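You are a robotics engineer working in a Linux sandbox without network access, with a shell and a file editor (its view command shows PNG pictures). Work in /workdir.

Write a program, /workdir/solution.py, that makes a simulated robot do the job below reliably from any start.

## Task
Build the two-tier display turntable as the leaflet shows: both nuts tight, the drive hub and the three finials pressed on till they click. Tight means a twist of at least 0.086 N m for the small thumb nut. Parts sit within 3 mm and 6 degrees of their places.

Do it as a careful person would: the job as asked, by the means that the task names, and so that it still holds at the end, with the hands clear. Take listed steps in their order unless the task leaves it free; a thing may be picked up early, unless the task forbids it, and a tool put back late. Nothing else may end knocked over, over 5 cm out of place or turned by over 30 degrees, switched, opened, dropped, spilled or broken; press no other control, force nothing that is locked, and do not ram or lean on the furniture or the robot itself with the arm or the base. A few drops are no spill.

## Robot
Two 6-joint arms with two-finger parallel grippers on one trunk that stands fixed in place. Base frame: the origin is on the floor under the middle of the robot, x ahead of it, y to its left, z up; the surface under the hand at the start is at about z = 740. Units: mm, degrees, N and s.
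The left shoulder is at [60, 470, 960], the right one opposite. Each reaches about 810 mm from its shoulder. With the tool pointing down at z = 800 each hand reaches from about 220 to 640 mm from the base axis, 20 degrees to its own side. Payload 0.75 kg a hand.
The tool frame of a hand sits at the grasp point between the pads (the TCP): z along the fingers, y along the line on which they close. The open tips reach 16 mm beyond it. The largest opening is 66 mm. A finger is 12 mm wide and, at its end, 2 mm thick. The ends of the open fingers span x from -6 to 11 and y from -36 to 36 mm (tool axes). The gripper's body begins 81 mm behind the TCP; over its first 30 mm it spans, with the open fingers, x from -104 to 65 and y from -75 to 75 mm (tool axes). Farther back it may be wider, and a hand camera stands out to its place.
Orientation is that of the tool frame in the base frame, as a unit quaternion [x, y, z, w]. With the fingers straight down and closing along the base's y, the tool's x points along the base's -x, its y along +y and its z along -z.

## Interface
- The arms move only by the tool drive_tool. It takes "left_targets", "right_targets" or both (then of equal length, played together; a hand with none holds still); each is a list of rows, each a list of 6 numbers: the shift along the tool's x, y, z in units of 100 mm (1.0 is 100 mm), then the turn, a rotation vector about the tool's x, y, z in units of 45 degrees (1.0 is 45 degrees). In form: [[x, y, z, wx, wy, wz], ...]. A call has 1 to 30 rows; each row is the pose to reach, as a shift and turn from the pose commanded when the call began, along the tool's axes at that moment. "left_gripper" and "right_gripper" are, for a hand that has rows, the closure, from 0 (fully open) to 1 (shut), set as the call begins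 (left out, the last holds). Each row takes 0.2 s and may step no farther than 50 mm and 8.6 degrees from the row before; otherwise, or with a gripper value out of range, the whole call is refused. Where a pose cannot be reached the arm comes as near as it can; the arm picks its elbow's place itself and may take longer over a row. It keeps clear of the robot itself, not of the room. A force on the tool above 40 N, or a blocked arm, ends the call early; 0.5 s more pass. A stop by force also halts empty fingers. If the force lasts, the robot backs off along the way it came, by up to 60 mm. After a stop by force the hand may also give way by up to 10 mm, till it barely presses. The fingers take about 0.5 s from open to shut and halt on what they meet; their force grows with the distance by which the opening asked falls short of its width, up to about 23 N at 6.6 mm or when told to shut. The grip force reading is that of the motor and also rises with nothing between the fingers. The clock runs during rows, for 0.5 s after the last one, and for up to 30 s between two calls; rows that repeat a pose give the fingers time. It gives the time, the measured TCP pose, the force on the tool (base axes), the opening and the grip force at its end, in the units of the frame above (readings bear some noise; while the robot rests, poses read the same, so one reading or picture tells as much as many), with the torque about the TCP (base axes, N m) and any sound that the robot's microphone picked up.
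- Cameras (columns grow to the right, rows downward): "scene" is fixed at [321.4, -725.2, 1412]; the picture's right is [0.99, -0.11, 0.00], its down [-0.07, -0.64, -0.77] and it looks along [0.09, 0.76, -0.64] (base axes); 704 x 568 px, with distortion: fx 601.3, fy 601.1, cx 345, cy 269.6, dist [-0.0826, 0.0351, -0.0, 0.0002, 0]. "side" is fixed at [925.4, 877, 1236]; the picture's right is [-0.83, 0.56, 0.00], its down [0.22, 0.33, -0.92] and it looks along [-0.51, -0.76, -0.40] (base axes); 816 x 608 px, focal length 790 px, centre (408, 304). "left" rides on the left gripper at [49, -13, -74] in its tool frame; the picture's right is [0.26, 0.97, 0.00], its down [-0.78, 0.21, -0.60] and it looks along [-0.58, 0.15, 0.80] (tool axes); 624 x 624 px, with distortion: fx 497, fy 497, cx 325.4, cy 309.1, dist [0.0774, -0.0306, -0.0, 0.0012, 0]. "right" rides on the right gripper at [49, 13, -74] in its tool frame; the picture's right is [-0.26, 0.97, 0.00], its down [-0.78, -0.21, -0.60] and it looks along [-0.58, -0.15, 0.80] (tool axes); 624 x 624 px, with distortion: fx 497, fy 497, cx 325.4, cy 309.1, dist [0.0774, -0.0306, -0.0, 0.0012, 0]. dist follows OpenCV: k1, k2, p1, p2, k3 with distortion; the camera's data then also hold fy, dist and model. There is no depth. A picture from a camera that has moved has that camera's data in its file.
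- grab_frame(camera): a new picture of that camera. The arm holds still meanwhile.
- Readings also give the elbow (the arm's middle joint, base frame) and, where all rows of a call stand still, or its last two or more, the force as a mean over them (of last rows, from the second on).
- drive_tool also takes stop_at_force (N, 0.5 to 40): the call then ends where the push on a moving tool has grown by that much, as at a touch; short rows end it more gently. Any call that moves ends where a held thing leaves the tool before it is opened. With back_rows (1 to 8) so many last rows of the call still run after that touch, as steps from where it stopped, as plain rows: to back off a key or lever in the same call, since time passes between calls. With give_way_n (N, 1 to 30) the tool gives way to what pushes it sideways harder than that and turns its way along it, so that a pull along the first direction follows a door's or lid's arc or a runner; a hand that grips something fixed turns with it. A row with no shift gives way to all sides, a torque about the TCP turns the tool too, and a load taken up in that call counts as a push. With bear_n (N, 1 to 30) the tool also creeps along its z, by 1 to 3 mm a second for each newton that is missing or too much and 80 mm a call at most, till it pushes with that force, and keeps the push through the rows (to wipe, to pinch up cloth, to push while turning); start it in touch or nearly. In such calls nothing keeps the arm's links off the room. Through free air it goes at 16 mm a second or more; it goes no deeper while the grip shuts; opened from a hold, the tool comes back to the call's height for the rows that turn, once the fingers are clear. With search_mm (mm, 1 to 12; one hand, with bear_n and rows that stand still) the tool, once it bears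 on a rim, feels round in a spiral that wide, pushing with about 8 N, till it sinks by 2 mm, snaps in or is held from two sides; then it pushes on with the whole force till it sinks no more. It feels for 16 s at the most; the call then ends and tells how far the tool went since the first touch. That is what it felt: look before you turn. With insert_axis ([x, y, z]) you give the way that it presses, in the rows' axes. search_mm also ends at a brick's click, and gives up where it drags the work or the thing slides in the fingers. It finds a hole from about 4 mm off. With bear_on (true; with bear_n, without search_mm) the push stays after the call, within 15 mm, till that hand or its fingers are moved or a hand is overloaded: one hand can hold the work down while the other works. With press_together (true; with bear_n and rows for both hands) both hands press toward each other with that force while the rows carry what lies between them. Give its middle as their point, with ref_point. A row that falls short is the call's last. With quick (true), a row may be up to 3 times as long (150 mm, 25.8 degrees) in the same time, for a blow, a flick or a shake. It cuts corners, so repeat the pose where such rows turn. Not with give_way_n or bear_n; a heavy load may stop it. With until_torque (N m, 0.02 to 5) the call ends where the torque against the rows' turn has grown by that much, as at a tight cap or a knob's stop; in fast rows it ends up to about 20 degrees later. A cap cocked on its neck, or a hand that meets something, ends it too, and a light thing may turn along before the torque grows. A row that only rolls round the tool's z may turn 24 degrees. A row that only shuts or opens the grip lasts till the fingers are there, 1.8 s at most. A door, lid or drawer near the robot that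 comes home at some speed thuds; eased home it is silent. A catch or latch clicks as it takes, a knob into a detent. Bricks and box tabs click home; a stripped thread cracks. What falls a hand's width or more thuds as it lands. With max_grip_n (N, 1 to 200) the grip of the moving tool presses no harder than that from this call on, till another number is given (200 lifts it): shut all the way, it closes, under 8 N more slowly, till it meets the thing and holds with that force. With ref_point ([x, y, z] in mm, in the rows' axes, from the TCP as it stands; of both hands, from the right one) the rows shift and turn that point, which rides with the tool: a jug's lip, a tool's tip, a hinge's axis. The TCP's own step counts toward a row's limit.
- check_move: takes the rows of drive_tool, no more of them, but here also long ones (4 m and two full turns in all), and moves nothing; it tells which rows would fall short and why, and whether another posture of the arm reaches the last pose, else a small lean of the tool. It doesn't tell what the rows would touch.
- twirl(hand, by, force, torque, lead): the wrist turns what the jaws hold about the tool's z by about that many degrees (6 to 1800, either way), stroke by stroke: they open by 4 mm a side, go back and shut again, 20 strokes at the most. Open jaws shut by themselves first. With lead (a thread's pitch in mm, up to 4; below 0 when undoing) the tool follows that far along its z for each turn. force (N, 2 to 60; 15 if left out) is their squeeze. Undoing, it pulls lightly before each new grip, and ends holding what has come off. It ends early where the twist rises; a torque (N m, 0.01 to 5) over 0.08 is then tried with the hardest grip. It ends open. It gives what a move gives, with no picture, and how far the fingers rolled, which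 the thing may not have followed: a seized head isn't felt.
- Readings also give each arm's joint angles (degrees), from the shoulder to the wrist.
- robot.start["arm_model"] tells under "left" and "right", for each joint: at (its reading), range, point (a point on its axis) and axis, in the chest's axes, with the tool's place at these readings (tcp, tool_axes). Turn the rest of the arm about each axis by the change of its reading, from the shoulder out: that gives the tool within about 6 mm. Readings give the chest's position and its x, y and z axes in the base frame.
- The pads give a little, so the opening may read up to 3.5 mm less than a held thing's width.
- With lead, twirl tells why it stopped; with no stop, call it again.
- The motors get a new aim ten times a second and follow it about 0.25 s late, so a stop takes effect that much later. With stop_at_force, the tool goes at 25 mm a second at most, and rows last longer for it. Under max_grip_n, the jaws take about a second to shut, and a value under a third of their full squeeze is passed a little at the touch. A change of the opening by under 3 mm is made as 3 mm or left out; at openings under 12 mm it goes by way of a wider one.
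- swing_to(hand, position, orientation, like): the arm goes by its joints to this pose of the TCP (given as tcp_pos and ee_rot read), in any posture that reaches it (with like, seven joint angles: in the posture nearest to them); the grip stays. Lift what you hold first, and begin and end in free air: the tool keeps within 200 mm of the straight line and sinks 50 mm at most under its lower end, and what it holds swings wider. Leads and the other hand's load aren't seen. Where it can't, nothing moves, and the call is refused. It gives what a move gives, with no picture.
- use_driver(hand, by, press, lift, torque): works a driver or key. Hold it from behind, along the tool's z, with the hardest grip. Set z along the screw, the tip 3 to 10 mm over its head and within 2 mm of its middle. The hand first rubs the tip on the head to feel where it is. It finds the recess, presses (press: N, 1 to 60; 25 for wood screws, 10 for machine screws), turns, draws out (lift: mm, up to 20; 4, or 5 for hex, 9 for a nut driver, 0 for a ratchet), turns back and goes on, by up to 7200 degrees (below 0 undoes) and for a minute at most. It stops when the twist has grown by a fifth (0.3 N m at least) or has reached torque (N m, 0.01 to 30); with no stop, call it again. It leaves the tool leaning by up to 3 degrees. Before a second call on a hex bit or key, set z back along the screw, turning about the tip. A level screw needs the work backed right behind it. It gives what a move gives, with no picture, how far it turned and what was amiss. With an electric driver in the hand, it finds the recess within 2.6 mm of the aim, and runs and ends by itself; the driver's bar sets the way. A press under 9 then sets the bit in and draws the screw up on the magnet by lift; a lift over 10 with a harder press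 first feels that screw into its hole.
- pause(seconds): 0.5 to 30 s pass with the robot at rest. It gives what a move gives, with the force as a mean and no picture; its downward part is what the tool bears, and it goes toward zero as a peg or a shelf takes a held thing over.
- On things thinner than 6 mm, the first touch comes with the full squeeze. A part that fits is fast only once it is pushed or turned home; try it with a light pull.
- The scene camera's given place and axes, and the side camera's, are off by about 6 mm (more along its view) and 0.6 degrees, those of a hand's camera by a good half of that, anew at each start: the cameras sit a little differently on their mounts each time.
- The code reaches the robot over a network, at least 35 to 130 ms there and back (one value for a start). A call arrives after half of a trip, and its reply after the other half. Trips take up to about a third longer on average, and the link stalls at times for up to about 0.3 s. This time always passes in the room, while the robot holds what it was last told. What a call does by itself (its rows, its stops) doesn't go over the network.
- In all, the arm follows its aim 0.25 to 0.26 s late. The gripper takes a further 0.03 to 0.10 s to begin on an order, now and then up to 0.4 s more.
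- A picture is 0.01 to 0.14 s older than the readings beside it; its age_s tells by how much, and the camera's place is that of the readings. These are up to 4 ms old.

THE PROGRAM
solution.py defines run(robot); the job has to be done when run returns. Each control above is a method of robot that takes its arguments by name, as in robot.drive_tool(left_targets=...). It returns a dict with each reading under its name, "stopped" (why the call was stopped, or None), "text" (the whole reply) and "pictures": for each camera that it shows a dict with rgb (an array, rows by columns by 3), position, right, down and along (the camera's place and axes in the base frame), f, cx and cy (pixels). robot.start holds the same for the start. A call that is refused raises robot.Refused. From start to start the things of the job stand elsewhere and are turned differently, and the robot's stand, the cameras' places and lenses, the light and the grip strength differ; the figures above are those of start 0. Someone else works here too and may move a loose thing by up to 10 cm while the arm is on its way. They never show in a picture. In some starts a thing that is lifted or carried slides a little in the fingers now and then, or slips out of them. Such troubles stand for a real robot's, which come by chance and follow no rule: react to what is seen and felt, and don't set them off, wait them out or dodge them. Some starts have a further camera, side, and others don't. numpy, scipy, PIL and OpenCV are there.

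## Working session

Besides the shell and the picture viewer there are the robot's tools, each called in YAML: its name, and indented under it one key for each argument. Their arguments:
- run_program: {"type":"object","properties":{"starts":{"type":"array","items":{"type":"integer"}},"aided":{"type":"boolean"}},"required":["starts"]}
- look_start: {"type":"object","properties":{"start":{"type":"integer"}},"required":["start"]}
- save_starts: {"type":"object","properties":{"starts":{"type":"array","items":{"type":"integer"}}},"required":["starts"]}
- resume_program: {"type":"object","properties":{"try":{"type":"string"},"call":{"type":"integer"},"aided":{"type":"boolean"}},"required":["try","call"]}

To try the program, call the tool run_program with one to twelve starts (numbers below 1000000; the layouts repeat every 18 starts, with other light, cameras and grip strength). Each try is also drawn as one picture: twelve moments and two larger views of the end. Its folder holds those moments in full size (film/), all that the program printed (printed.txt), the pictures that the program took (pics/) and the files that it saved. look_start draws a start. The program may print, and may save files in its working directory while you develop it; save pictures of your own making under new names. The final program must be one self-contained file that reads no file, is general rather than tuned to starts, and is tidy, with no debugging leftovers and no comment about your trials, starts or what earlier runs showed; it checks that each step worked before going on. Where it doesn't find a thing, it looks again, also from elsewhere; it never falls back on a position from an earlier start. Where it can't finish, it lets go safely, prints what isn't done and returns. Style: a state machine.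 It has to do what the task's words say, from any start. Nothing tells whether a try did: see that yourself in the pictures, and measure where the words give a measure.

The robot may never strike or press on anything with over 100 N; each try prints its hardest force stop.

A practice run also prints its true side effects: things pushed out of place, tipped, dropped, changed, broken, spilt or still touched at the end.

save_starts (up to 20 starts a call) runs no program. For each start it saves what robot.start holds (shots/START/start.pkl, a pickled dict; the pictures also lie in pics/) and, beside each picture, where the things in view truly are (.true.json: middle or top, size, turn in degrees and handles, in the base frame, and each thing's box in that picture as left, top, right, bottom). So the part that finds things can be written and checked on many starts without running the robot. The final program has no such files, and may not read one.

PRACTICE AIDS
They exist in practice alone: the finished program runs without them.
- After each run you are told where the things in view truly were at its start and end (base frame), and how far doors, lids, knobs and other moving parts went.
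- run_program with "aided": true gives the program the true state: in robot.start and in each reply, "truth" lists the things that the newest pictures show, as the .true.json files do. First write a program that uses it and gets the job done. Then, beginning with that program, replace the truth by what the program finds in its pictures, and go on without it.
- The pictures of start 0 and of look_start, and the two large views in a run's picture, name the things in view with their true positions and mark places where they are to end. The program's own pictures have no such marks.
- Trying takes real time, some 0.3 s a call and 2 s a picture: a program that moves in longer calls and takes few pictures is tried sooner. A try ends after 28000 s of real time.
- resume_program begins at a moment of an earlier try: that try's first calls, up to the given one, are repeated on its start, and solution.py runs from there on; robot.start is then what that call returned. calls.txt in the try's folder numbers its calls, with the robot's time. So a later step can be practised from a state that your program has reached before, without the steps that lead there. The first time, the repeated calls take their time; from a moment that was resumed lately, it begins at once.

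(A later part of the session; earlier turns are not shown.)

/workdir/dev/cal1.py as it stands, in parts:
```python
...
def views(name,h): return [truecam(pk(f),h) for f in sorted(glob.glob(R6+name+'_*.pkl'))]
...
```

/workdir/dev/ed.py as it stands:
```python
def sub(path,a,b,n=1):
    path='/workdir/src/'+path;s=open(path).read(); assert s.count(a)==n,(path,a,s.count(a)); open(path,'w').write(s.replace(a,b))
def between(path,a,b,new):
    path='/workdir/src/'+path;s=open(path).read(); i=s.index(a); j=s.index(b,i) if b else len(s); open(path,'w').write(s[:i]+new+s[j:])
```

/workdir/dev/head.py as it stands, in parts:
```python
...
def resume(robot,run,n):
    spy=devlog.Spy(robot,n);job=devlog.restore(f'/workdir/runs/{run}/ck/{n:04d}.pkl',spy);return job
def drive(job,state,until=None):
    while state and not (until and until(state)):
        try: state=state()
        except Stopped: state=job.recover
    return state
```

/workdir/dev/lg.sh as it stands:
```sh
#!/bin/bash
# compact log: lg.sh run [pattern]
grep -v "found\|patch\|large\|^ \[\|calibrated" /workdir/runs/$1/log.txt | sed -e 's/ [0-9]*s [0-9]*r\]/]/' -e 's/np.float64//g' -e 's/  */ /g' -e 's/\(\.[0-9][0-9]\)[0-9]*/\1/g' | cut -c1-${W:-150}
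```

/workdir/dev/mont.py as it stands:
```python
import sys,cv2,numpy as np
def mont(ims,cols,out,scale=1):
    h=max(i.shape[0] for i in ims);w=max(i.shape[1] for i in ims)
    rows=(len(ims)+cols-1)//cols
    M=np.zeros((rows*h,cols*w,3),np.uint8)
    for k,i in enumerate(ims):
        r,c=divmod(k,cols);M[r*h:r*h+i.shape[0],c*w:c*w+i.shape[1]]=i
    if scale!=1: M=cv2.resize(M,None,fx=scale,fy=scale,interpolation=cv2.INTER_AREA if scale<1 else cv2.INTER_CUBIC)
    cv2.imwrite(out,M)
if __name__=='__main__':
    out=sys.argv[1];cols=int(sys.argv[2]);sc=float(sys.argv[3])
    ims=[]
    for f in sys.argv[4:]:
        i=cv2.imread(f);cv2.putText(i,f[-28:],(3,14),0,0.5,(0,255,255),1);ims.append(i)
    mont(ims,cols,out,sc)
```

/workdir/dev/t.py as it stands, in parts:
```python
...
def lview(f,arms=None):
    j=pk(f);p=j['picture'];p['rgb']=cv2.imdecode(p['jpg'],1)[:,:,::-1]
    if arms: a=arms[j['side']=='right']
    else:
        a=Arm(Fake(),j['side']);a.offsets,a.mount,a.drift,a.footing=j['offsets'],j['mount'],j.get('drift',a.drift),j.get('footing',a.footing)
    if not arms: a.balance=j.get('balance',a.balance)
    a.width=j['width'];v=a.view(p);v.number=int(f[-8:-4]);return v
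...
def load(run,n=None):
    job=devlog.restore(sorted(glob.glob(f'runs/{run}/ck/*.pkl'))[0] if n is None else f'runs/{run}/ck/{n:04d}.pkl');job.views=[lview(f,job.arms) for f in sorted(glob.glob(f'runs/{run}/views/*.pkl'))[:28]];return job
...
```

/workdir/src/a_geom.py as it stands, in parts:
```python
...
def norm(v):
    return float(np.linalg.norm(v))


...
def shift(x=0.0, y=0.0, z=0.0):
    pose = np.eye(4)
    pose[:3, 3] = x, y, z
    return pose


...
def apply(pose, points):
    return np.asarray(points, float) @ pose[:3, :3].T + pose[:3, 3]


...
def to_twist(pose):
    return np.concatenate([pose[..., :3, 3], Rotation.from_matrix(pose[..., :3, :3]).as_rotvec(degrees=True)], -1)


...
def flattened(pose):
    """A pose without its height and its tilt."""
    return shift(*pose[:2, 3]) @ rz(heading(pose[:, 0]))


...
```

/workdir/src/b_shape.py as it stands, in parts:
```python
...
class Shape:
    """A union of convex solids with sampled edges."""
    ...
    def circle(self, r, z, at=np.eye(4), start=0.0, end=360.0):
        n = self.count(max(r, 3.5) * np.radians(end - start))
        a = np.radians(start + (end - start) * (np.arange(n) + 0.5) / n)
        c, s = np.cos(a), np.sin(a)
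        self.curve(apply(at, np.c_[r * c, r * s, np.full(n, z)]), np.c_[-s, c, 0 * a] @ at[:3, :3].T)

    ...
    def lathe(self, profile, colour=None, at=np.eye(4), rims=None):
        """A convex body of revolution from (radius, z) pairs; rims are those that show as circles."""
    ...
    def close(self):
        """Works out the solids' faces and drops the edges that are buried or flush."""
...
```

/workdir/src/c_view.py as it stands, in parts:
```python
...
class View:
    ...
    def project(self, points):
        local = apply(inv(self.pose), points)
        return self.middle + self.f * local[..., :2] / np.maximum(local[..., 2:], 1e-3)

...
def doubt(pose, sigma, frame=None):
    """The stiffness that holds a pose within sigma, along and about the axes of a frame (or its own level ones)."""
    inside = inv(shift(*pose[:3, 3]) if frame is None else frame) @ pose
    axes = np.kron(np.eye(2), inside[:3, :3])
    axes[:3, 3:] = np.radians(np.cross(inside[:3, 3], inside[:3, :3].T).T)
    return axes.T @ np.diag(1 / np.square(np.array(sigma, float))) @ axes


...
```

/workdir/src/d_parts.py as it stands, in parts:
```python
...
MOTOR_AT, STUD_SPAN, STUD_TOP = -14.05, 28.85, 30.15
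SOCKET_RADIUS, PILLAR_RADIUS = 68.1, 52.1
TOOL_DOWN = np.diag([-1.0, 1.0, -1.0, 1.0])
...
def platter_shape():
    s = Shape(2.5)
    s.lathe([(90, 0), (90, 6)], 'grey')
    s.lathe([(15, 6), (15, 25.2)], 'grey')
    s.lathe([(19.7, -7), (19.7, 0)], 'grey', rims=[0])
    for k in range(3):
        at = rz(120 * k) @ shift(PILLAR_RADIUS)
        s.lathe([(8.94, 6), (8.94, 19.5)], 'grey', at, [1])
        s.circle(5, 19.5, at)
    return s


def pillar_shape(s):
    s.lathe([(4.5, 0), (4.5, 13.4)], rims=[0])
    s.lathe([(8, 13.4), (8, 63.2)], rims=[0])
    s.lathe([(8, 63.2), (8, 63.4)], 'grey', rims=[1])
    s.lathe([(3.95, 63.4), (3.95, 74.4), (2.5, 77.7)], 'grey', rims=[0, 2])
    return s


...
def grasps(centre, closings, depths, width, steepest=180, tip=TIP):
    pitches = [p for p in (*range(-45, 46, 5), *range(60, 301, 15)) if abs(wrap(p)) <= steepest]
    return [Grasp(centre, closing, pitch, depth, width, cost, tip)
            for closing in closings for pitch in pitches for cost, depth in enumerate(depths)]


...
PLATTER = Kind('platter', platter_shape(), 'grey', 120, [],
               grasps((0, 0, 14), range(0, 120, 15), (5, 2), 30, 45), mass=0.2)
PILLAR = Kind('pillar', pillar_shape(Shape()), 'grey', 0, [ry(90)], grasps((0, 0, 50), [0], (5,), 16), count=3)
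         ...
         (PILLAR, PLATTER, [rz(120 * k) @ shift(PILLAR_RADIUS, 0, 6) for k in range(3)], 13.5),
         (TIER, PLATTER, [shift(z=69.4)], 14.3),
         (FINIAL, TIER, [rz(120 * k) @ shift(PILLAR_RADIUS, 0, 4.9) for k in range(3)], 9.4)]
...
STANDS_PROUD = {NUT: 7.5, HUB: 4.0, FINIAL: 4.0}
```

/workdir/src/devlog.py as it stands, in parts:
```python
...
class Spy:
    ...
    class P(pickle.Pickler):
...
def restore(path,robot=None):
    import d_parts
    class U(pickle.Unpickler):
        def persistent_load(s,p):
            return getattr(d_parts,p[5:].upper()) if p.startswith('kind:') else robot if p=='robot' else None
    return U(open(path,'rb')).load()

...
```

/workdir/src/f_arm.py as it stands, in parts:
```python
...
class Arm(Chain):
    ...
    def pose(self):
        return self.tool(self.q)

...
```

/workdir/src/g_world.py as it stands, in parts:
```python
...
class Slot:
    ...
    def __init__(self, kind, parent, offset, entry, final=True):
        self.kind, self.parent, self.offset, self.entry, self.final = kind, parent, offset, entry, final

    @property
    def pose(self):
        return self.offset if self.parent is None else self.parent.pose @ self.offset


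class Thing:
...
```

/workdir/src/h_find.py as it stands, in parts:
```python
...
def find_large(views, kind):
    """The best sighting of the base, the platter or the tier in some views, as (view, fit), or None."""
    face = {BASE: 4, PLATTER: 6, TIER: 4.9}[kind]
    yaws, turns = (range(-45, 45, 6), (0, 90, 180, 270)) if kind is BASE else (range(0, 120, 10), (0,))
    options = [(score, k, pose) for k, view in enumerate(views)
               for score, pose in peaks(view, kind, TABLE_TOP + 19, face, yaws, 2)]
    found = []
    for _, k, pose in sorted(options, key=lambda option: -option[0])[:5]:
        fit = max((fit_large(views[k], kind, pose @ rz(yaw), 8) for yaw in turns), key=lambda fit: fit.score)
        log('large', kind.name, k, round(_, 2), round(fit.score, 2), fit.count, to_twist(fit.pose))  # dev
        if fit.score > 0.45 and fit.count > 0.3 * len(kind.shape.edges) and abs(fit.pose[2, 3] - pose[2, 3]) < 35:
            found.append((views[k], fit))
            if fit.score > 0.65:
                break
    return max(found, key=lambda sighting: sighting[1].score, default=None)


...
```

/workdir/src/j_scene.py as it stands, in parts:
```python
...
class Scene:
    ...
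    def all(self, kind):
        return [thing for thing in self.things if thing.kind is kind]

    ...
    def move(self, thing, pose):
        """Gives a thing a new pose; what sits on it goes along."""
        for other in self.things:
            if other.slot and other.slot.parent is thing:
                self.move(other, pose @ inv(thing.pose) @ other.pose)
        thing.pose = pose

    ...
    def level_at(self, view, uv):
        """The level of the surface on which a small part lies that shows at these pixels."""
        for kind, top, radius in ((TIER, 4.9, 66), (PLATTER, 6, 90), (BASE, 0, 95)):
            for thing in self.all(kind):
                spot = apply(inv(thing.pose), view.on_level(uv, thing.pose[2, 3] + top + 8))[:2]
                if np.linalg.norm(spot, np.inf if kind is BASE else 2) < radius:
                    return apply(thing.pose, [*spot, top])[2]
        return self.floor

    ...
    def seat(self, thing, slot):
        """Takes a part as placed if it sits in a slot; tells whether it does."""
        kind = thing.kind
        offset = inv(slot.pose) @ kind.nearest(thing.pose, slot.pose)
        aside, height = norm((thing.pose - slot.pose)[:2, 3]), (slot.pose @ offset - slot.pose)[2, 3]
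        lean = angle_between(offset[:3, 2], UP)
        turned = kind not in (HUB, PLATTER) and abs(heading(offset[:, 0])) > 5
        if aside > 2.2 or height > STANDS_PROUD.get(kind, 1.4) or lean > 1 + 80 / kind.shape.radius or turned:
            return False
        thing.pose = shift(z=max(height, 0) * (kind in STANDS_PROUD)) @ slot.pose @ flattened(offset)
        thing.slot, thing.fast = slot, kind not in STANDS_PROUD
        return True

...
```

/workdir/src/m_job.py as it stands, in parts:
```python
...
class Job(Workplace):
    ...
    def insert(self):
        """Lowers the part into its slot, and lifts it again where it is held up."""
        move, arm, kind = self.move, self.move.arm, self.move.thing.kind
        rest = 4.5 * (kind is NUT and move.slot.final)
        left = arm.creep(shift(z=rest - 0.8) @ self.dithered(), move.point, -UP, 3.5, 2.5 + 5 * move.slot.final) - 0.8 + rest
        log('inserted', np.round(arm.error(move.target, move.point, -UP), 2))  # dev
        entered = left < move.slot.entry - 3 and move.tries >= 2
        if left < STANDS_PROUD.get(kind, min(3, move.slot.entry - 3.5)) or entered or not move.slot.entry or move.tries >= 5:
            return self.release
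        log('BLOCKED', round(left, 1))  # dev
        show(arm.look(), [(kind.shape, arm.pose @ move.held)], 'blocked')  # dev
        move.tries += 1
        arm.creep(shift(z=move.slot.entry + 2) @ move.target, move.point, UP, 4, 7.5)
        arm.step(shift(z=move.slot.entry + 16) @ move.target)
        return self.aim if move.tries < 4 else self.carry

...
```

resume_program:
  try: "026_start8"
  call: 647

```text
start 8: the program ran to its end; ended at 1566 s after 742 calls; force stops 0; side effects: none; picture: runs/028_start8/film.png
truly, at the start (base frame, mm): green gear motor middle [590.0, 114.0, 767.0], turned -90.0 degrees; roller bracket middle [619.0, 384.0, 766.0], turned 107.0 degrees; orange roller middle [365.0, 135.0, 762.0], turned -170.0 degrees; roller bracket middle [364.0, 335.0, 766.0], turned 81.0 degrees; orange roller middle [365.0, 77.0, 762.0], turned -170.0 degrees; roller bracket middle [372.0, 516.0, 766.0], turned -170.0 degrees; orange roller middle [365.0, 19.0, 762.0], turned -170.0 degrees; roller bracket middle [352.0, 573.0, 766.0], turned -54.0 degrees; orange roller middle [365.0, -39.0, 762.0], turned -170.0 degrees; black platter middle [499.0, 676.0, 765.0], turned 98.0 degrees; pillar middle [505.0, 140.0, 788.0], turned -90.0 degrees; pillar middle [505.0, 90.0, 788.0], turned -90.0 degrees; pillar middle [505.0, 40.0, 788.0], turned -90.0 degrees; white upper tier middle [595.0, -20.0, 771.0], turned -90.0 degrees; small thumb nut middle [297.0, 305.0, 755.0], turned -16.0 degrees; small thumb nut middle [366.0, 178.0, 755.0], turned -127.0 degrees
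truly, at the end (base frame, mm): green gear motor middle [490.0, 265.0, 779.0], turned -90.0 degrees; roller bracket middle [538.0, 337.0, 778.0], turned 45.0 degrees; orange roller middle [442.0, 338.0, 791.0], turned -151.0 degrees; roller bracket middle [441.0, 338.0, 778.0], turned 134.0 degrees; orange roller middle [538.0, 337.0, 791.0], turned 134.0 degrees; roller bracket middle [537.0, 241.0, 778.0], turned 135.0 degrees; orange roller middle [537.0, 241.0, 791.0], turned -137.0 degrees; roller bracket middle [441.0, 242.0, 778.0], turned -136.0 degrees; orange roller middle [441.0, 242.0, 791.0], turned -46.0 degrees; black platter middle [489.0, 290.0, 813.0], turned -3.0 degrees; pillar middle [491.0, 342.0, 848.0], turned -72.0 degrees; pillar middle [532.0, 262.0, 848.0], turned -89.0 degrees; pillar middle [505.0, 40.0, 788.0], turned -90.0 degrees; white upper tier middle [595.0, -20.0, 771.0], turned -90.0 degrees; small thumb nut middle [518.0, 276.0, 787.0], turned 2.0 degrees; small thumb nut middle [461.0, 276.0, 787.0], turned -145.0 degrees
Not done: 2 of 3 pillar parts are not in place and fast.
Not done: 1 of 1 tier parts are not in place and fast.
Not done: 3 of 3 finial parts are not in place and fast.
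```

```bash
cd /workdir; W=120 dev/lg.sh 028_start8 | grep -v "step\|again\|REPLY.*None" | head -120
```

```text
[647] plan platter [491. 688. 763.] left to [485. 302. 803.] True costs 0.0 0.0 tilt 0
[649] relocate platter 0.65 266 [-0.1 0.39 0.97 0.11 0.15 -0.05]
[653] relocate platter 0.6 252 [ 0.06 -0.05 0.21 -0.03 0.05 0.04]
[654] creep 0.0 [13.17 0.38]
[655] creep 0 [4.85 0.27]
[656] creep 0 [0.08 0.51]
[656] grip at [0.08 0.51]
[657] gripped 29.0 30
[661] REPLY drive_tool stopped in row 5 (left hand): the held thing left the tool; the commanded pose is now the measure
[661] RECOVER
[663] LOSE platter [498. 670. 839.]
[670] anchor base 0.53 2333 [0.51 0.1 0.19 0.14 0.14 0.28]
[672] plan platter [494. 687. 765.] left to [486. 302. 803.] True costs 0.0 0.0 tilt 3
[674] relocate platter 0.64 266 [-0.35 -0.09 0.55 0.03 -0.02 -0.01]
[677] relocate platter 0.6 252 [ 0.11 -0.13 0.12 -0.07 0.08 0.02]
[678] creep 0.0 [13.31 1.48]
[679] creep 0 [4.92 0.69]
[680] creep 0 [-0.59 0.62]
[680] grip at [-0.59 0.62]
[681] gripped 29.0 30
[686] held 0.65 [-0.64 -0.16 0.17 -0.03 0.01 -0.03]
[686] anchor base 0.0 0 [-0. 0. 0. 0. -0. 0.]
[689] held 0.64 [-0. 0.01 0.02 -0. -0.01 -0. ]
[689] anchor base 0.0 0 [-0. 0. 0. 0. -0. 0.]
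[691] creep 0.0 [5.81 0.58]
[692] creep 0 [2.6 1.08]
[693] creep 0 [1.29 1.27]
[694] creep 0 [0.44 0.91]
[694] inserted [-0.36 0.91]
[701] anchor base 0.89 99 [-0.27 -0.03 0.24 0.04 0.01 0. ]
[701] gauge platter 0.75 444 [ 1.2 -0.04 -0.65] [-0.42 0.43 0.01]
[701] plan pillar [503. 152. 789.] left to [485. 354. 809.] True costs 0.1 0.0 tilt 0
[703] relocate pillar 0.5 136 [-0.06 -0.48 0.15 -0.22 -0.3 0. ]
[708] relocate pillar 0.53 138 [ 0.39 -0.13 -0.72 0.02 -0.06 -0. ]
[709] creep 0.0 [16.07 0.27]
[710] creep 0 [9.31 0.51]
[711] creep 0 [2.23 0.48]
[712] creep 0 [-1.68 0.48]
[712] grip at [-1.68 0.48]
[713] gripped 14.5 16
[715] creep 0.0 [9.79 0.29]
[716] creep 0 [5.31 0.26]
[717] creep 0 [-0.08 0.49]
[721] held 0.68 [-0.04 -0.14 -0.49 0.05 0.52 -0. ]
[721] anchor platter 0.74 136 [ 0.4 0.04 -0.56 -0.12 -0.02 0.08]
[726] held 0.64 [ 0. -0.01 -0.05 0.04 -0.14 -0. ]
[726] anchor platter 0.71 134 [-0.15 -0.28 -0.81 -0.15 -0.05 -0.02]
[729] creep 0.0 [11.78 0.27]
[730] creep 0 [7.86 0.36]
[731] creep 0 [4.64 0.23]
[732] creep 0 [1.81 0.44]
[733] creep 0 [1.83 0.79]
[734] creep 2.5 [1.39 1.35]
[735] creep 5.0 [1.32 1.06]
[736] creep 7.5 [1.54 1.03]
[736] inserted [0.74 1.03]
[742] anchor platter 0.75 158 [-0.25 -0.23 -1.12 -0.29 0.26 -0.31]
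[742] gauge pillar 0.51 156 [0.06 0.21 2.02] [-0.32 -0.42 -0. ]
[744] anchor platter 0.78 374 [-0.06 0.06 -1.06 -0.35 0.16 0.19]
[744] gauge pillar 0.53 157 [0.42 0.09 1.99] [-0.26 -0.61 0. ]
[746] anchor platter 0.71 423 [ 0.1 0.27 -0.31 -0.08 0.24 -0.04]
[746] gauge pillar 0.44 138 [ 0.09 -0.05 0.61] [-0.62 0.24 0. ]
[746] plan pillar [503. 102. 789.] left to [533. 277. 808.] True costs 0.4 0.1 tilt 5
[748] relocate pillar 0.53 138 [ 0.12 -0.46 0.31 -0.25 -0.51 0. ]
[751] relocate pillar 0.5 136 [ 0.14 -0.37 -0.52 -0.02 -0.14 -0. ]
[752] creep 0.0 [15.51 1.1 ]
[753] creep 0 [7.13 0.32]
[754] creep 0 [0.31 0.3 ]
[754] grip at [0.31 0.3 ]
[755] gripped 14.5 16
[757] creep 0.0 [8.82 0.17]
[758] creep 0 [4.55 0.04]
[759] creep 0 [0.27 0.49]
[763] held 0.65 [-0.49 0.12 0.1 0.07 1.21 -0.01]
[763] anchor platter 0.88 107 [-0.31 -0.66 -0.85 -0.04 0.08 0.45]
[767] held 0.72 [ 0.04 -0.01 -0.12 -0.06 -0.16 0.01]
[767] anchor platter 0.89 92 [-0.03 -0.1 -0.85 -0.02 0.12 0.15]
[769] creep 0.0 [10.65 0.09]
[770] creep 0 [6.27 0.29]
[771] creep 0 [1.95 0.05]
[772] creep 0 [1.68 1.17]
[773] creep 2.5 [1.6 1.75]
[774] creep 5.0 [1.67 1.01]
[775] creep 7.5 [1.73 0.73]
[775] inserted [0.93 0.73]
[781] anchor platter 0.86 97 [-0.69 0.19 -0.88 0. 0.08 -0.27]
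[781] gauge pillar 0.62 156 [ 0.51 -0.37 1.84] [-0.57 -0.08 0. ]
[783] anchor platter 0.61 368 [ 0.34 0.54 -0.37 -0.49 0.32 -0.53]
[783] gauge pillar 0.59 149 [ 0.34 -0.63 1.55] [-0.37 -0.72 0. ]
[785] anchor platter 0.64 390 [-0.08 -0.39 -1.32 -0.33 0.05 -0.2 ]
[785] gauge pillar 0.48 157 [0.62 0.23 1.8 ] [ 0.25 -0.03 0. ]
[785] NOT SEATED
[785] relocate pillar 0.48 156 [-0.06 -0.22 0.61 0.2 -0.07 0. ]
[785] plan pillar [532. 276. 849.] left to [532. 276. 807.] True costs 0.0 0.0 tilt 1
[787] relocate pillar 0.55 153 [-0.35 -0.15 1.38 -0.73 -0.36 -0. ]
[792] relocate pillar 0.47 155 [-1.94 1.18 0.62 0.44 1.13 0. ]
[794] creep 0.0 [15.33 0.76]
[795] creep 0 [6.79 0.57]
[796] creep 0 [-0.43 0.64]
[796] grip at [-0.43 0.64]
[797] gripped 14.5 16
[799] creep 0.0 [9.59 0.52]
[800] creep 0 [5.66 0.44]
[801] creep 0 [1.88 0.47]
[802] creep 0 [-0.95 1.11]
[806] held 0.72 [-2.05 -0.23 2.29 -0.36 -0.41 -0. ]
[806] anchor platter 0.9 104 [ 0.14 0. -0.98 -0.03 0.12 0.71]
[809] held 0.73 [-0.01 0.01 0.01 -0.03 -0.06 0. ]
[809] anchor platter 0.85 96 [-0.15 -0.23 -0.84 0.06 0.05 0.05]
[811] creep 0.0 [10.51 0.26]
[812] creep 0 [6.81 0.32]
[813] creep 0 [4.33 0.49]
[814] creep 0 [2.27 0.38]
[815] creep 0 [2.27 0.38]
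[816] creep 2.5 [2.18 0.34]
[817] creep 5.0 [1.87 0.97]
[818] creep 7.5 [1.83 1.06]
[818] inserted [1.03 1.06]
[824] anchor platter 0.88 109 [-0.04 0.17 -0.69 0.01 -0.02 -0.15]
[824] gauge pillar 0.55 153 [ 0.52 -0.19 1.9 ] [-0.53 -0.08 0. ]
```

```bash
cd /workdir; cat dev/pm.py | head -50; python dev/mont.py /tmp/m.png 3 0.85 runs/028_start8/dbg/0686_held.jpg runs/028_start8/dbg/0726_anchor.jpg runs/028_start8/dbg/0744_gauge.jpg
```

```text
import sys,pickle,cv2,numpy as np
sys.path.insert(0,'/workdir/dev')
from mont import mont
out=sys.argv[1];cols=int(sys.argv[2]);sc=float(sys.argv[3]);x0,y0,x1,y1=map(int,sys.argv[4].split(','))
ims=[]
for f in sys.argv[5:]:
    i=pickle.load(open(f,'rb'))['rgb'][:,:,::-1] if f.endswith('pkl') else cv2.imread(f)
    i=np.ascontiguousarray(i[y0:y1,x0:x1]);i=(255*(i/255.)**0.8).astype(np.uint8)
    cv2.putText(i,f.split('/')[-1][:-4],(3,14),0,0.5,(0,255,255),1);ims.append(i)
mont(ims,cols,out,sc)
```

View /tmp/m.png

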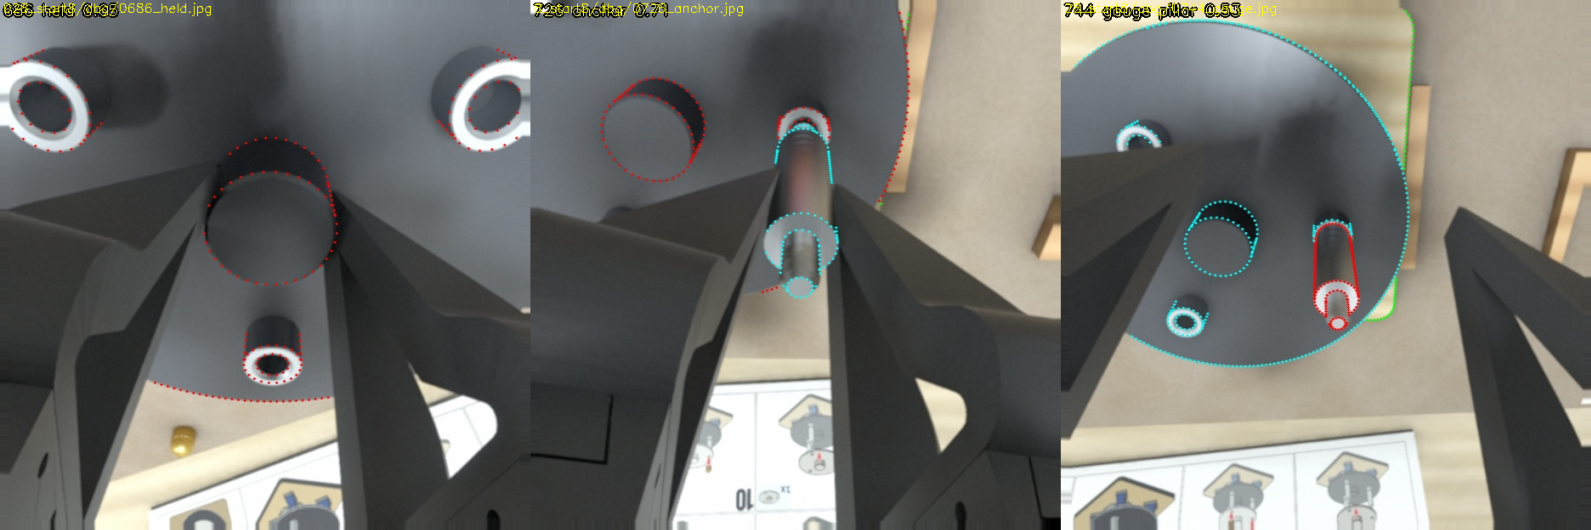

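```bash
cd /workdir; export OMP_NUM_THREADS=1; cat > dev/q1.py <<'EOF'
import sys;sys.path.insert(0,'/workdir/dev')
from t import *
job=devlog.restore('runs/028_start8/ck/0785.pkl');sc=job.scene;P=sc.all(PLATTER)[0];base=sc.all(BASE)[0]
P0=P.slot.pose@flattened(inv(P.slot.pose)@P.pose)
at=[k for t in sc.all(PILLAR) for k,s in enumerate(P.slots) if norm((s.pose-t.pose)[:2,3])<5]
print(at)
V=[(lview(f'runs/028_start8/views/{n:04d}.pkl'),m) for n,m in ((701,0),(742,1),(744,1),(746,1),(781,2),(783,2),(785,2),(787,2),(824,2),(826,2),(828,2))]
p=dict(R=90,t=6,kr=15,kz=25.2,sr=8.94,sz=19.5,ir=5,pr=52.1,br=8,top=69.4,pin=3.95,pz=80.4,tr=2.5,tz=83.7)
def build(p,m):
    s=Shape(2.0)
    s.lathe([(p['R'],0),(p['R'],p['t'])],'grey');s.lathe([(p['kr'],p['t']),(p['kr'],p['kz'])],'grey')
    for k in range(3):
        a=rz(120*k)@shift(p['pr'])
        s.lathe([(p['sr'],p['t']),(p['sr'],p['sz'])],'grey',a,[1])
        if k in at[:m]:
            s.lathe([(p['br'],p['sz']),(p['br'],p['top']-.2)],None,a,[0]);s.lathe([(p['br'],p['top']-.2),(p['br'],p['top'])],'grey',a,[1])
            s.lathe([(p['pin'],p['top']),(p['pin'],p['pz']),(p['tr'],p['tz'])],'grey',a,[0,2])
        else: s.circle(p['ir'],p['sz'],a)
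    return s.close()
poses=[P0]*len(V)
def total(p,keep=False):
    S={m:build(p,m) for m in (0,1,2)};t=0;zs=[]
    for i,(v,m) in enumerate(V):
        f=v.fit(S[m],poses[i],doubt(P0,[2,2,1,.4,.4,1]),(3,2,1.3,1.2) if keep else (1.5,1.2),(),P0);t+=f.score;zs.append(f.pose[2,3]-P0[2,3])
        if keep: poses[i]=f.pose
    if keep: print(round(t/len(V),3),np.round(zs,1))
    return t
total(p,True)
for it in range(2):
    for k in p:
        if k=='R': continue
        ds=np.array([-1,-.5,0,.5,1])*(1 if k in('t','kz','sz','top','pz','tz','ir') else .4)
        ys=np.array([total({**p,k:p[k]+d}) for d in ds]);i=ys.argmax();d=ds[i]
        if 0<i<4: d+=(ds[1]-ds[0])*0.5*(ys[i+1]-ys[i-1])/(2*ys[i]-ys[i-1]-ys[i+1])
        p[k]=round(float(p[k]+d),2)
    print(p);total(p,True)
EOF
time python dev/q1.py
```

```text
[0, 1]
0.597 [-0.8 -1.  -0.9 -0.2 -0.9 -0.9 -0.9 -1.  -0.8 -0.9 -0.4]
{'R': 90, 't': 5.0, 'kr': 14.91, 'kz': 24.2, 'sr': 9.04, 'sz': 19.34, 'ir': 4.9, 'pr': 52.2, 'br': 7.97, 'top': 69.84, 'pin': 3.97, 'pz': 81.07, 'tr': 2.54, 'tz': 83.76}
0.636 [-0.1 -0.3 -0.1  0.3 -0.  -0.1 -0.2 -0.1  0.   0.  -0.2]
{'R': 90, 't': 4.99, 'kr': 14.85, 'kz': 24.07, 'sr': 9.04, 'sz': 19.26, 'ir': 4.85, 'pr': 52.19, 'br': 7.96, 'top': 69.92, 'pin': 3.97, 'pz': 81.13, 'tr': 2.55, 'tz': 83.78}
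0.636 [-0.1 -0.2 -0.1  0.3 -0.1 -0.1 -0.2 -0.1  0.   0.  -0.2]
real	0m13.569s
user	0m13.378s
sys	0m0.197s
```

```bash
cd /workdir; export OMP_NUM_THREADS=1; python - <<'EOF'
import sys;sys.path.insert(0,'/workdir/dev')
from ed import *
sub('d_parts.py',"""    s.lathe([(90, 0), (90, 6)], 'grey')
    s.lathe([(15, 6), (15, 25.2)], 'grey')""","""    s.lathe([(90, 0), (90, 5)], 'grey')
    s.lathe([(14.9, 5), (14.9, 24.1)], 'grey')""")
sub('d_parts.py',"""[(8.94, 6), (8.94, 19.5)], 'grey', at, [1])
        s.circle(5, 19.5, at)""","""[(9, 5), (9, 19.3)], 'grey', at, [1])
        s.circle(4.9, 19.3, at)""")
between('d_parts.py',"    s.lathe([(4.5, 0), (4.5, 13.4)]","    return s","""    s.lathe([(4.5, 0), (4.5, 13.3)], rims=[0])
    s.lathe([(8, 13.3), (8, 63.6)], rims=[0])
    s.lathe([(8, 63.6), (8, 63.8)], 'grey', rims=[1])
    s.lathe([(3.97, 63.8), (3.97, 75.1), (2.55, 77.75)], 'grey', rims=[0, 2])
""")
sub('d_parts.py',"68.1, 52.1","68.1, 52.15")
sub('d_parts.py',"[shift(z=69.4)], 14.3","[shift(z=69.8)], 14.0")
sub('d_parts.py',"grasps((0, 0, 14), range(0, 120, 15), (5, 2), 30, 45)","grasps((0, 0, 13), range(0, 120, 15), (5, 2), 30, 45)")
sub('h_find.py',"PLATTER: 6,","PLATTER: 5,")
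sub('j_scene.py',"(PLATTER, 6, 90)","(PLATTER, 5, 90)")
sub('g_world.py',"""        self.kind, self.parent, self.offset, self.entry, self.final = kind, parent, offset, entry, final
""","""        self.kind, self.parent, self.offset, self.entry, self.final = kind, parent, offset, entry, final

    @property
    def leeway(self):
        \"\"\"How high above its place a part may seem to stand and still be in it.\"\"\"
        return STANDS_PROUD.get(self.kind, min(2.6, self.entry - 3.5))
""")
sub('m_job.py',"left < STANDS_PROUD.get(kind, min(3, move.slot.entry - 3.5)) or entered","left < move.slot.leeway or entered")
sub('j_scene.py',"if aside > 2.2 or height > STANDS_PROUD.get(kind, 1.4) or","if aside > 2.5 or height > slot.leeway or")
EOF
cat > solution.py <<'EOF'
import sys;sys.path.insert(0,'/workdir/dev')
from head import *
def run(robot):
    job=resume(robot,'028_start8',746);job.skip=[]
    job.scene.all(PLATTER)[0].slots[-1].offset=shift(z=69.8)
    drive(job,job.choose)
EOF
```

```text
(no output)
```

resume_program:
  try: "028_start8"
  call: 746

```text
start 8: the program ran to its end; ended at 1641 s after 440 calls; force stops 0; side effects: show model tipped; show model was pushed out of place; picture: runs/029_start8/film.png
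truly, at the start (base frame, mm): green gear motor middle [590.0, 114.0, 767.0], turned -90.0 degrees; roller bracket middle [619.0, 384.0, 766.0], turned 107.0 degrees; orange roller middle [365.0, 135.0, 762.0], turned -170.0 degrees; roller bracket middle [364.0, 335.0, 766.0], turned 81.0 degrees; orange roller middle [365.0, 77.0, 762.0], turned -170.0 degrees; roller bracket middle [372.0, 516.0, 766.0], turned -170.0 degrees; orange roller middle [365.0, 19.0, 762.0], turned -170.0 degrees; roller bracket middle [352.0, 573.0, 766.0], turned -54.0 degrees; orange roller middle [365.0, -39.0, 762.0], turned -170.0 degrees; black platter middle [499.0, 676.0, 765.0], turned 98.0 degrees; pillar middle [505.0, 140.0, 788.0], turned -90.0 degrees; pillar middle [505.0, 90.0, 788.0], turned -90.0 degrees; pillar middle [505.0, 40.0, 788.0], turned -90.0 degrees; white upper tier middle [595.0, -20.0, 771.0], turned -90.0 degrees; small thumb nut middle [297.0, 305.0, 755.0], turned -16.0 degrees; small thumb nut middle [366.0, 178.0, 755.0], turned -127.0 degrees
truly, at the end (base frame, mm): green gear motor middle [490.0, 265.0, 779.0], turned -90.0 degrees; roller bracket middle [539.0, 338.0, 778.0], turned 45.0 degrees; orange roller middle [441.0, 338.0, 791.0], turned -135.0 degrees; roller bracket middle [441.0, 338.0, 778.0], turned 135.0 degrees; orange roller middle [538.0, 338.0, 791.0], turned 52.0 degrees; roller bracket middle [537.0, 241.0, 778.0], turned 135.0 degrees; orange roller middle [537.0, 241.0, 791.0], turned 59.0 degrees; roller bracket middle [441.0, 242.0, 778.0], turned -135.0 degrees; orange roller middle [441.0, 242.0, 791.0], turned -46.0 degrees; black platter middle [513.0, 666.0, 766.0], turned 90.0 degrees; pillar middle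 [484.0, 342.0, 800.0], turned -69.0 degrees; pillar middle [683.0, 137.0, 757.0], turned 121.0 degrees; pillar middle [358.0, 225.0, 760.0], turned -62.0 degrees; white upper tier middle [595.0, -20.0, 771.0], turned -90.0 degrees; small thumb nut middle [518.0, 276.0, 787.0], turned 2.0 degrees; small thumb nut middle [461.0, 276.0, 787.0], turned -145.0 degrees
Not done: 2 of 3 pillar parts are not in place and fast.
Not done: 1 of 1 tier parts are not in place and fast.
Not done: 3 of 3 finial parts are not in place and fast.
```

```bash
cd /workdir; W=120 dev/lg.sh 029_start8 | grep -v "step\|again\|REPLY.*None\|creep" | head -90
```

```text
[746] plan pillar [503. 102. 789.] left to [533. 277. 808.] True costs 0.4 0.1 tilt 5
[748] relocate pillar 0.51 141 [-0.95 -0.15 0.67 0.03 -0.01 -0. ]
[751] relocate pillar 0.48 139 [ 0.11 -0.18 -0.13 -0.08 -0.16 -0. ]
[755] grip at [-1.1 0.8]
[756] gripped 14.5 16
[765] held 0.7 [-0.76 0.37 0.98 0.2 0.38 -0.02]
[765] anchor platter 0.14 118 [-4.01 -5.5 -0.21 0.01 0.01 -0.95]
[769] held 0.7 [-0.03 0. 0.05 0.01 0.05 -0. ]
[769] anchor platter 0.11 92 [ 1.03 -0.14 0.07 0. -0.01 -0.23]
[775] inserted [-0.5 0.5]
[781] anchor platter 0.12 107 [-3.54 -5.66 -0.21 0. 0.01 -1.23]
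[781] gauge pillar 0.0 160 [-0.32 -0.53 1.84] [ 0.01 0.66 -0. ]
[783] anchor platter 0.18 283 [-10.84 -30.52 0.12 0.14 0.11 5.91]
[783] gauge pillar 0.0 140 [-0.06 -0.12 -0.06] [ 0.54 -0.28 0. ]
[785] anchor platter 0.17 360 [ 21.18 -27.18 0.72 0. 0.02 6.65]
[785] gauge pillar 0.04 161 [0.04 0.03 2.12] [-0.16 0.52 0. ]
[785] NOT SEATED
[785] relocate pillar 0.09 145 [-2.88 8.85 -0.05 0.45 -0.55 -0. ]
[785] LOSE pillar [533. 277. 847.]
[875] plan pillar [504. 52. 788.] left to [442. 274. 808.] True costs 0.8 0.5 tilt 15
[878] relocate pillar 0.38 161 [-0.49 -0.82 1.11 -0.35 -0.2 0. ]
[884] relocate pillar 0.34 141 [-0.01 0.33 -0.26 0.19 0.2 0. ]
[884] LOSE pillar [503. 52. 790.]
[978] plan pillar [504. 52. 789.] left to [442. 274. 808.] True costs 0.8 0.5 tilt 15
[981] relocate pillar 0.37 141 [-0.28 0.44 0.4 0.05 -0.22 -0. ]
[984] relocate pillar 0.36 140 [ 0.18 -0.27 -0.38 -0.01 -0. 0. ]
[988] grip at [0.58 1.09]
[989] gripped 14.5 16
[999] held 0.74 [-0.91 -0.24 0.5 0.08 0.15 -0.02]
[999] anchor platter 0.27 192 [-1.9 36.38 0.33 -0.05 0.02 3.69]
[1003] held 0.77 [ 0.03 -0.01 -0.04 0.03 -0.01 -0.01]
[1003] anchor platter 0.27 180 [-2.46 36.02 0.39 0.03 0.02 5.84]
[1011] inserted [-0.69 0.59]
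[1017] anchor platter 0.24 199 [-14.18 28.86 -0.17 0.02 -0.03 1.2 ]
[1017] gauge pillar 0.05 139 [ 0.1 0.14 -0.56] [0.4 0.02 0. ]
[1019] anchor platter 0.14 376 [ -6.68 -25.42 0.14 -0.01 -0.02 -2.75]
[1019] gauge pillar 0.1 161 [-0.01 -0.09 1.24] [-0.7 -0.16 -0. ]
[1021] anchor platter 0.14 507 [ 4.51 -37.41 1.48 0.1 0.11 1.87]
[1021] gauge pillar 0.04 138 [-0.19 0.09 -0.76] [-0.15 0.36 -0. ]
[1021] NOT SEATED
[1021] relocate pillar 0.19 146 [-3.8 6.04 -0.08 -0.39 -0.59 -0. ]
[1021] LOSE pillar [443. 274. 846.]
```

View /workdir/runs/029_start8/film.png

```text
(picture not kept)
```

```bash
cd /workdir; export OMP_NUM_THREADS=1; ls shots/8/pics; python dev/mont.py /tmp/m.png 3 0.8 shots/8/pics/000_scene.png shots/8/pics/000_right.png shots/0/pics/000_scene.png shots/0/pics/000_side.png shots/10/pics/000_scene.png shots/13/pics/000_scene.png; cat shots/8/pics/000_scene.json | head -c 600
```

```text
000_left.json
000_left.png
000_left.true.json
000_right.json
000_right.png
000_right.true.json
000_scene.json
000_scene.png
000_scene.true.json
000_side.json
000_side.png
000_side.true.json
{"position": [34.5, 901.4, 1567.5], "right": [-0.8115, -0.5844, 0.0], "down": [-0.4572, 0.6349, -0.6227], "along": [0.3639, -0.5053, -0.7824], "f": 703.8, "cx": 345.0, "cy": 269.6, "fy": 703.6, "dist": [-0.0826, 0.0351, -0.0, 0.0002, 0], "model": "radial", "age_s": 0.032}
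```

View /tmp/m.png

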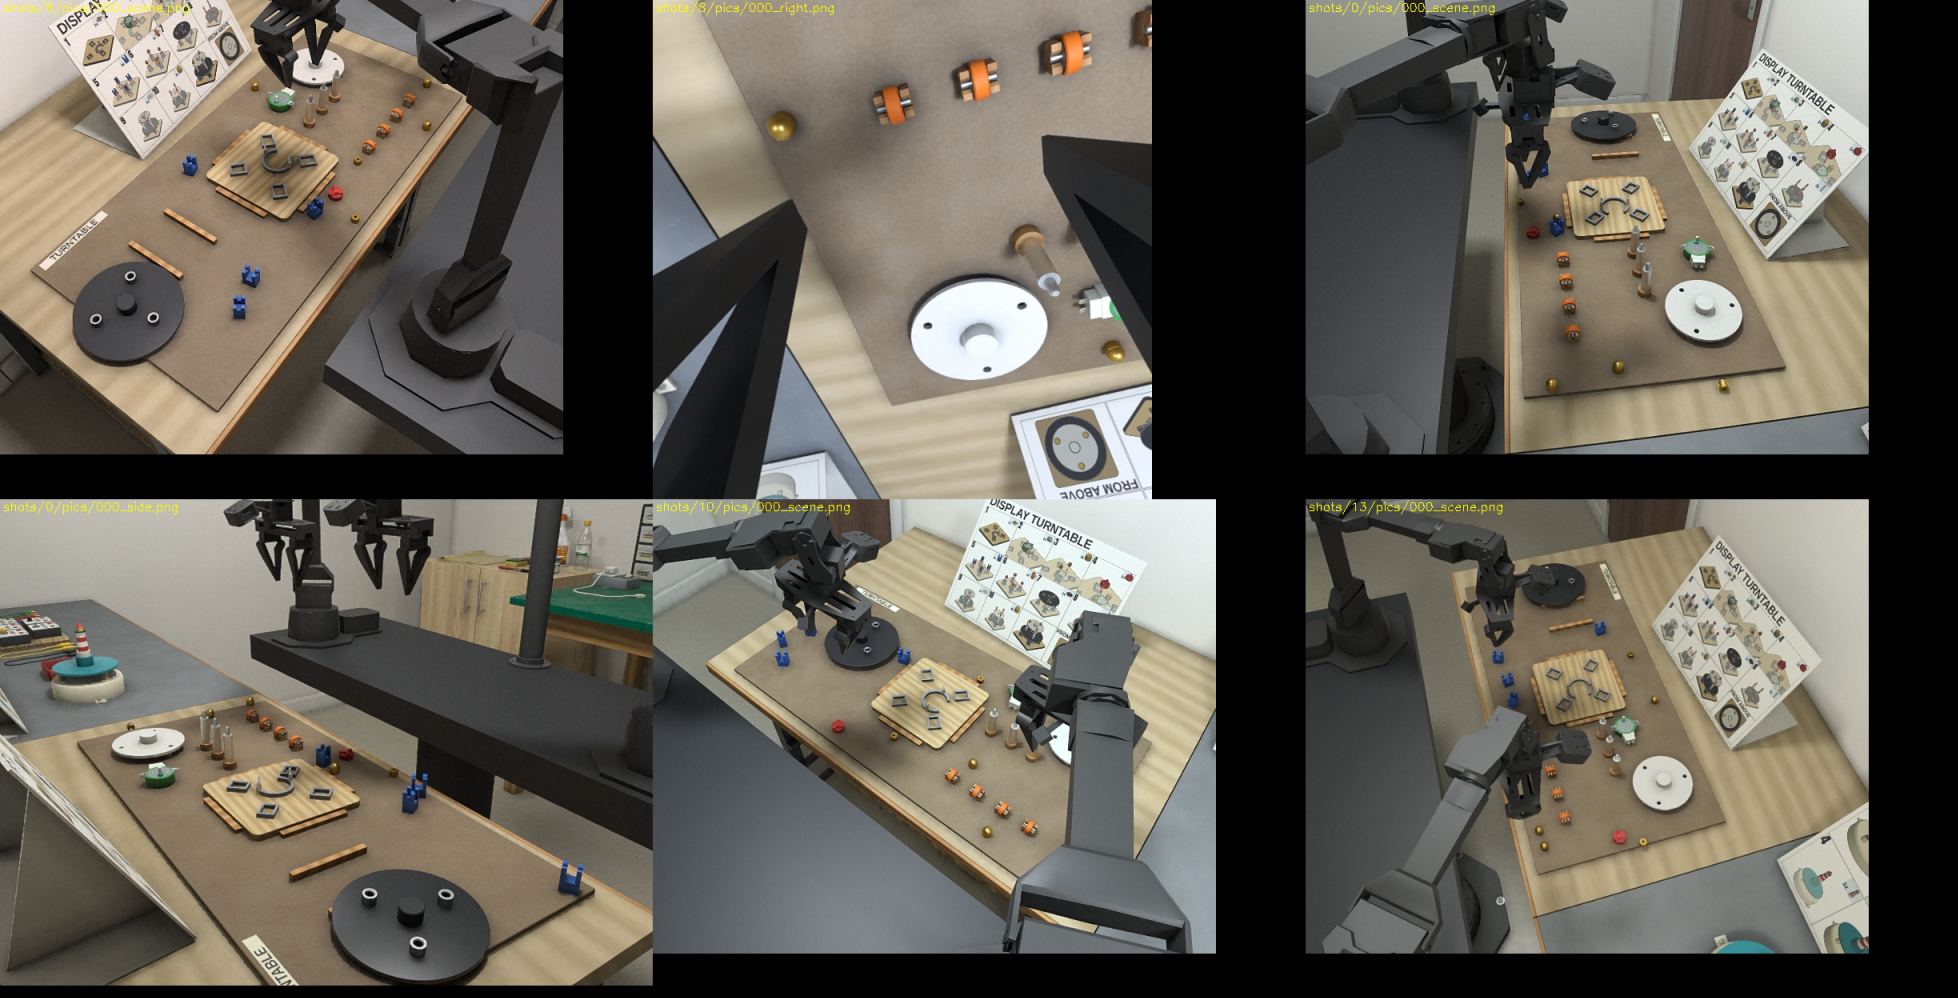

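```bash
cd /workdir; export OMP_NUM_THREADS=1; cat > /tmp/a.py <<'EOF'
import sys;sys.path.insert(0,'/workdir/dev')
from t import *
job=load('026_start8');B=job.scene.all(BASE)[0].pose;print(to_twist(B))
ims=[]
for k in (2,5,6,7,8,9,11,10):
    v=job.views[k];im=np.clip(v.rgb,0,255).astype(np.uint8)[:,:,::-1].copy()
    for x in range(-300,401,100):
        for y in range(-900,701,100):
            p=apply(B,[x,y,-20.5])
            if apply(inv(v.pose),p)[2]>50:
                u=v.project(p).astype(int);cv2.circle(im,tuple(u),2,(0,0,255),-1);cv2.putText(im,f'{x//100},{y//100}',tuple(u+3),0,0.5,(0,0,255),1)
    cv2.putText(im,str(k),(3,24),0,1,(0,255,255),2);ims.append(im)
mont(ims,4,'/tmp/m.png',0.8)
EOF
python /tmp/a.py
```

```text
[485.96 301.5  760.64  -0.05   0.07   0.74]
```

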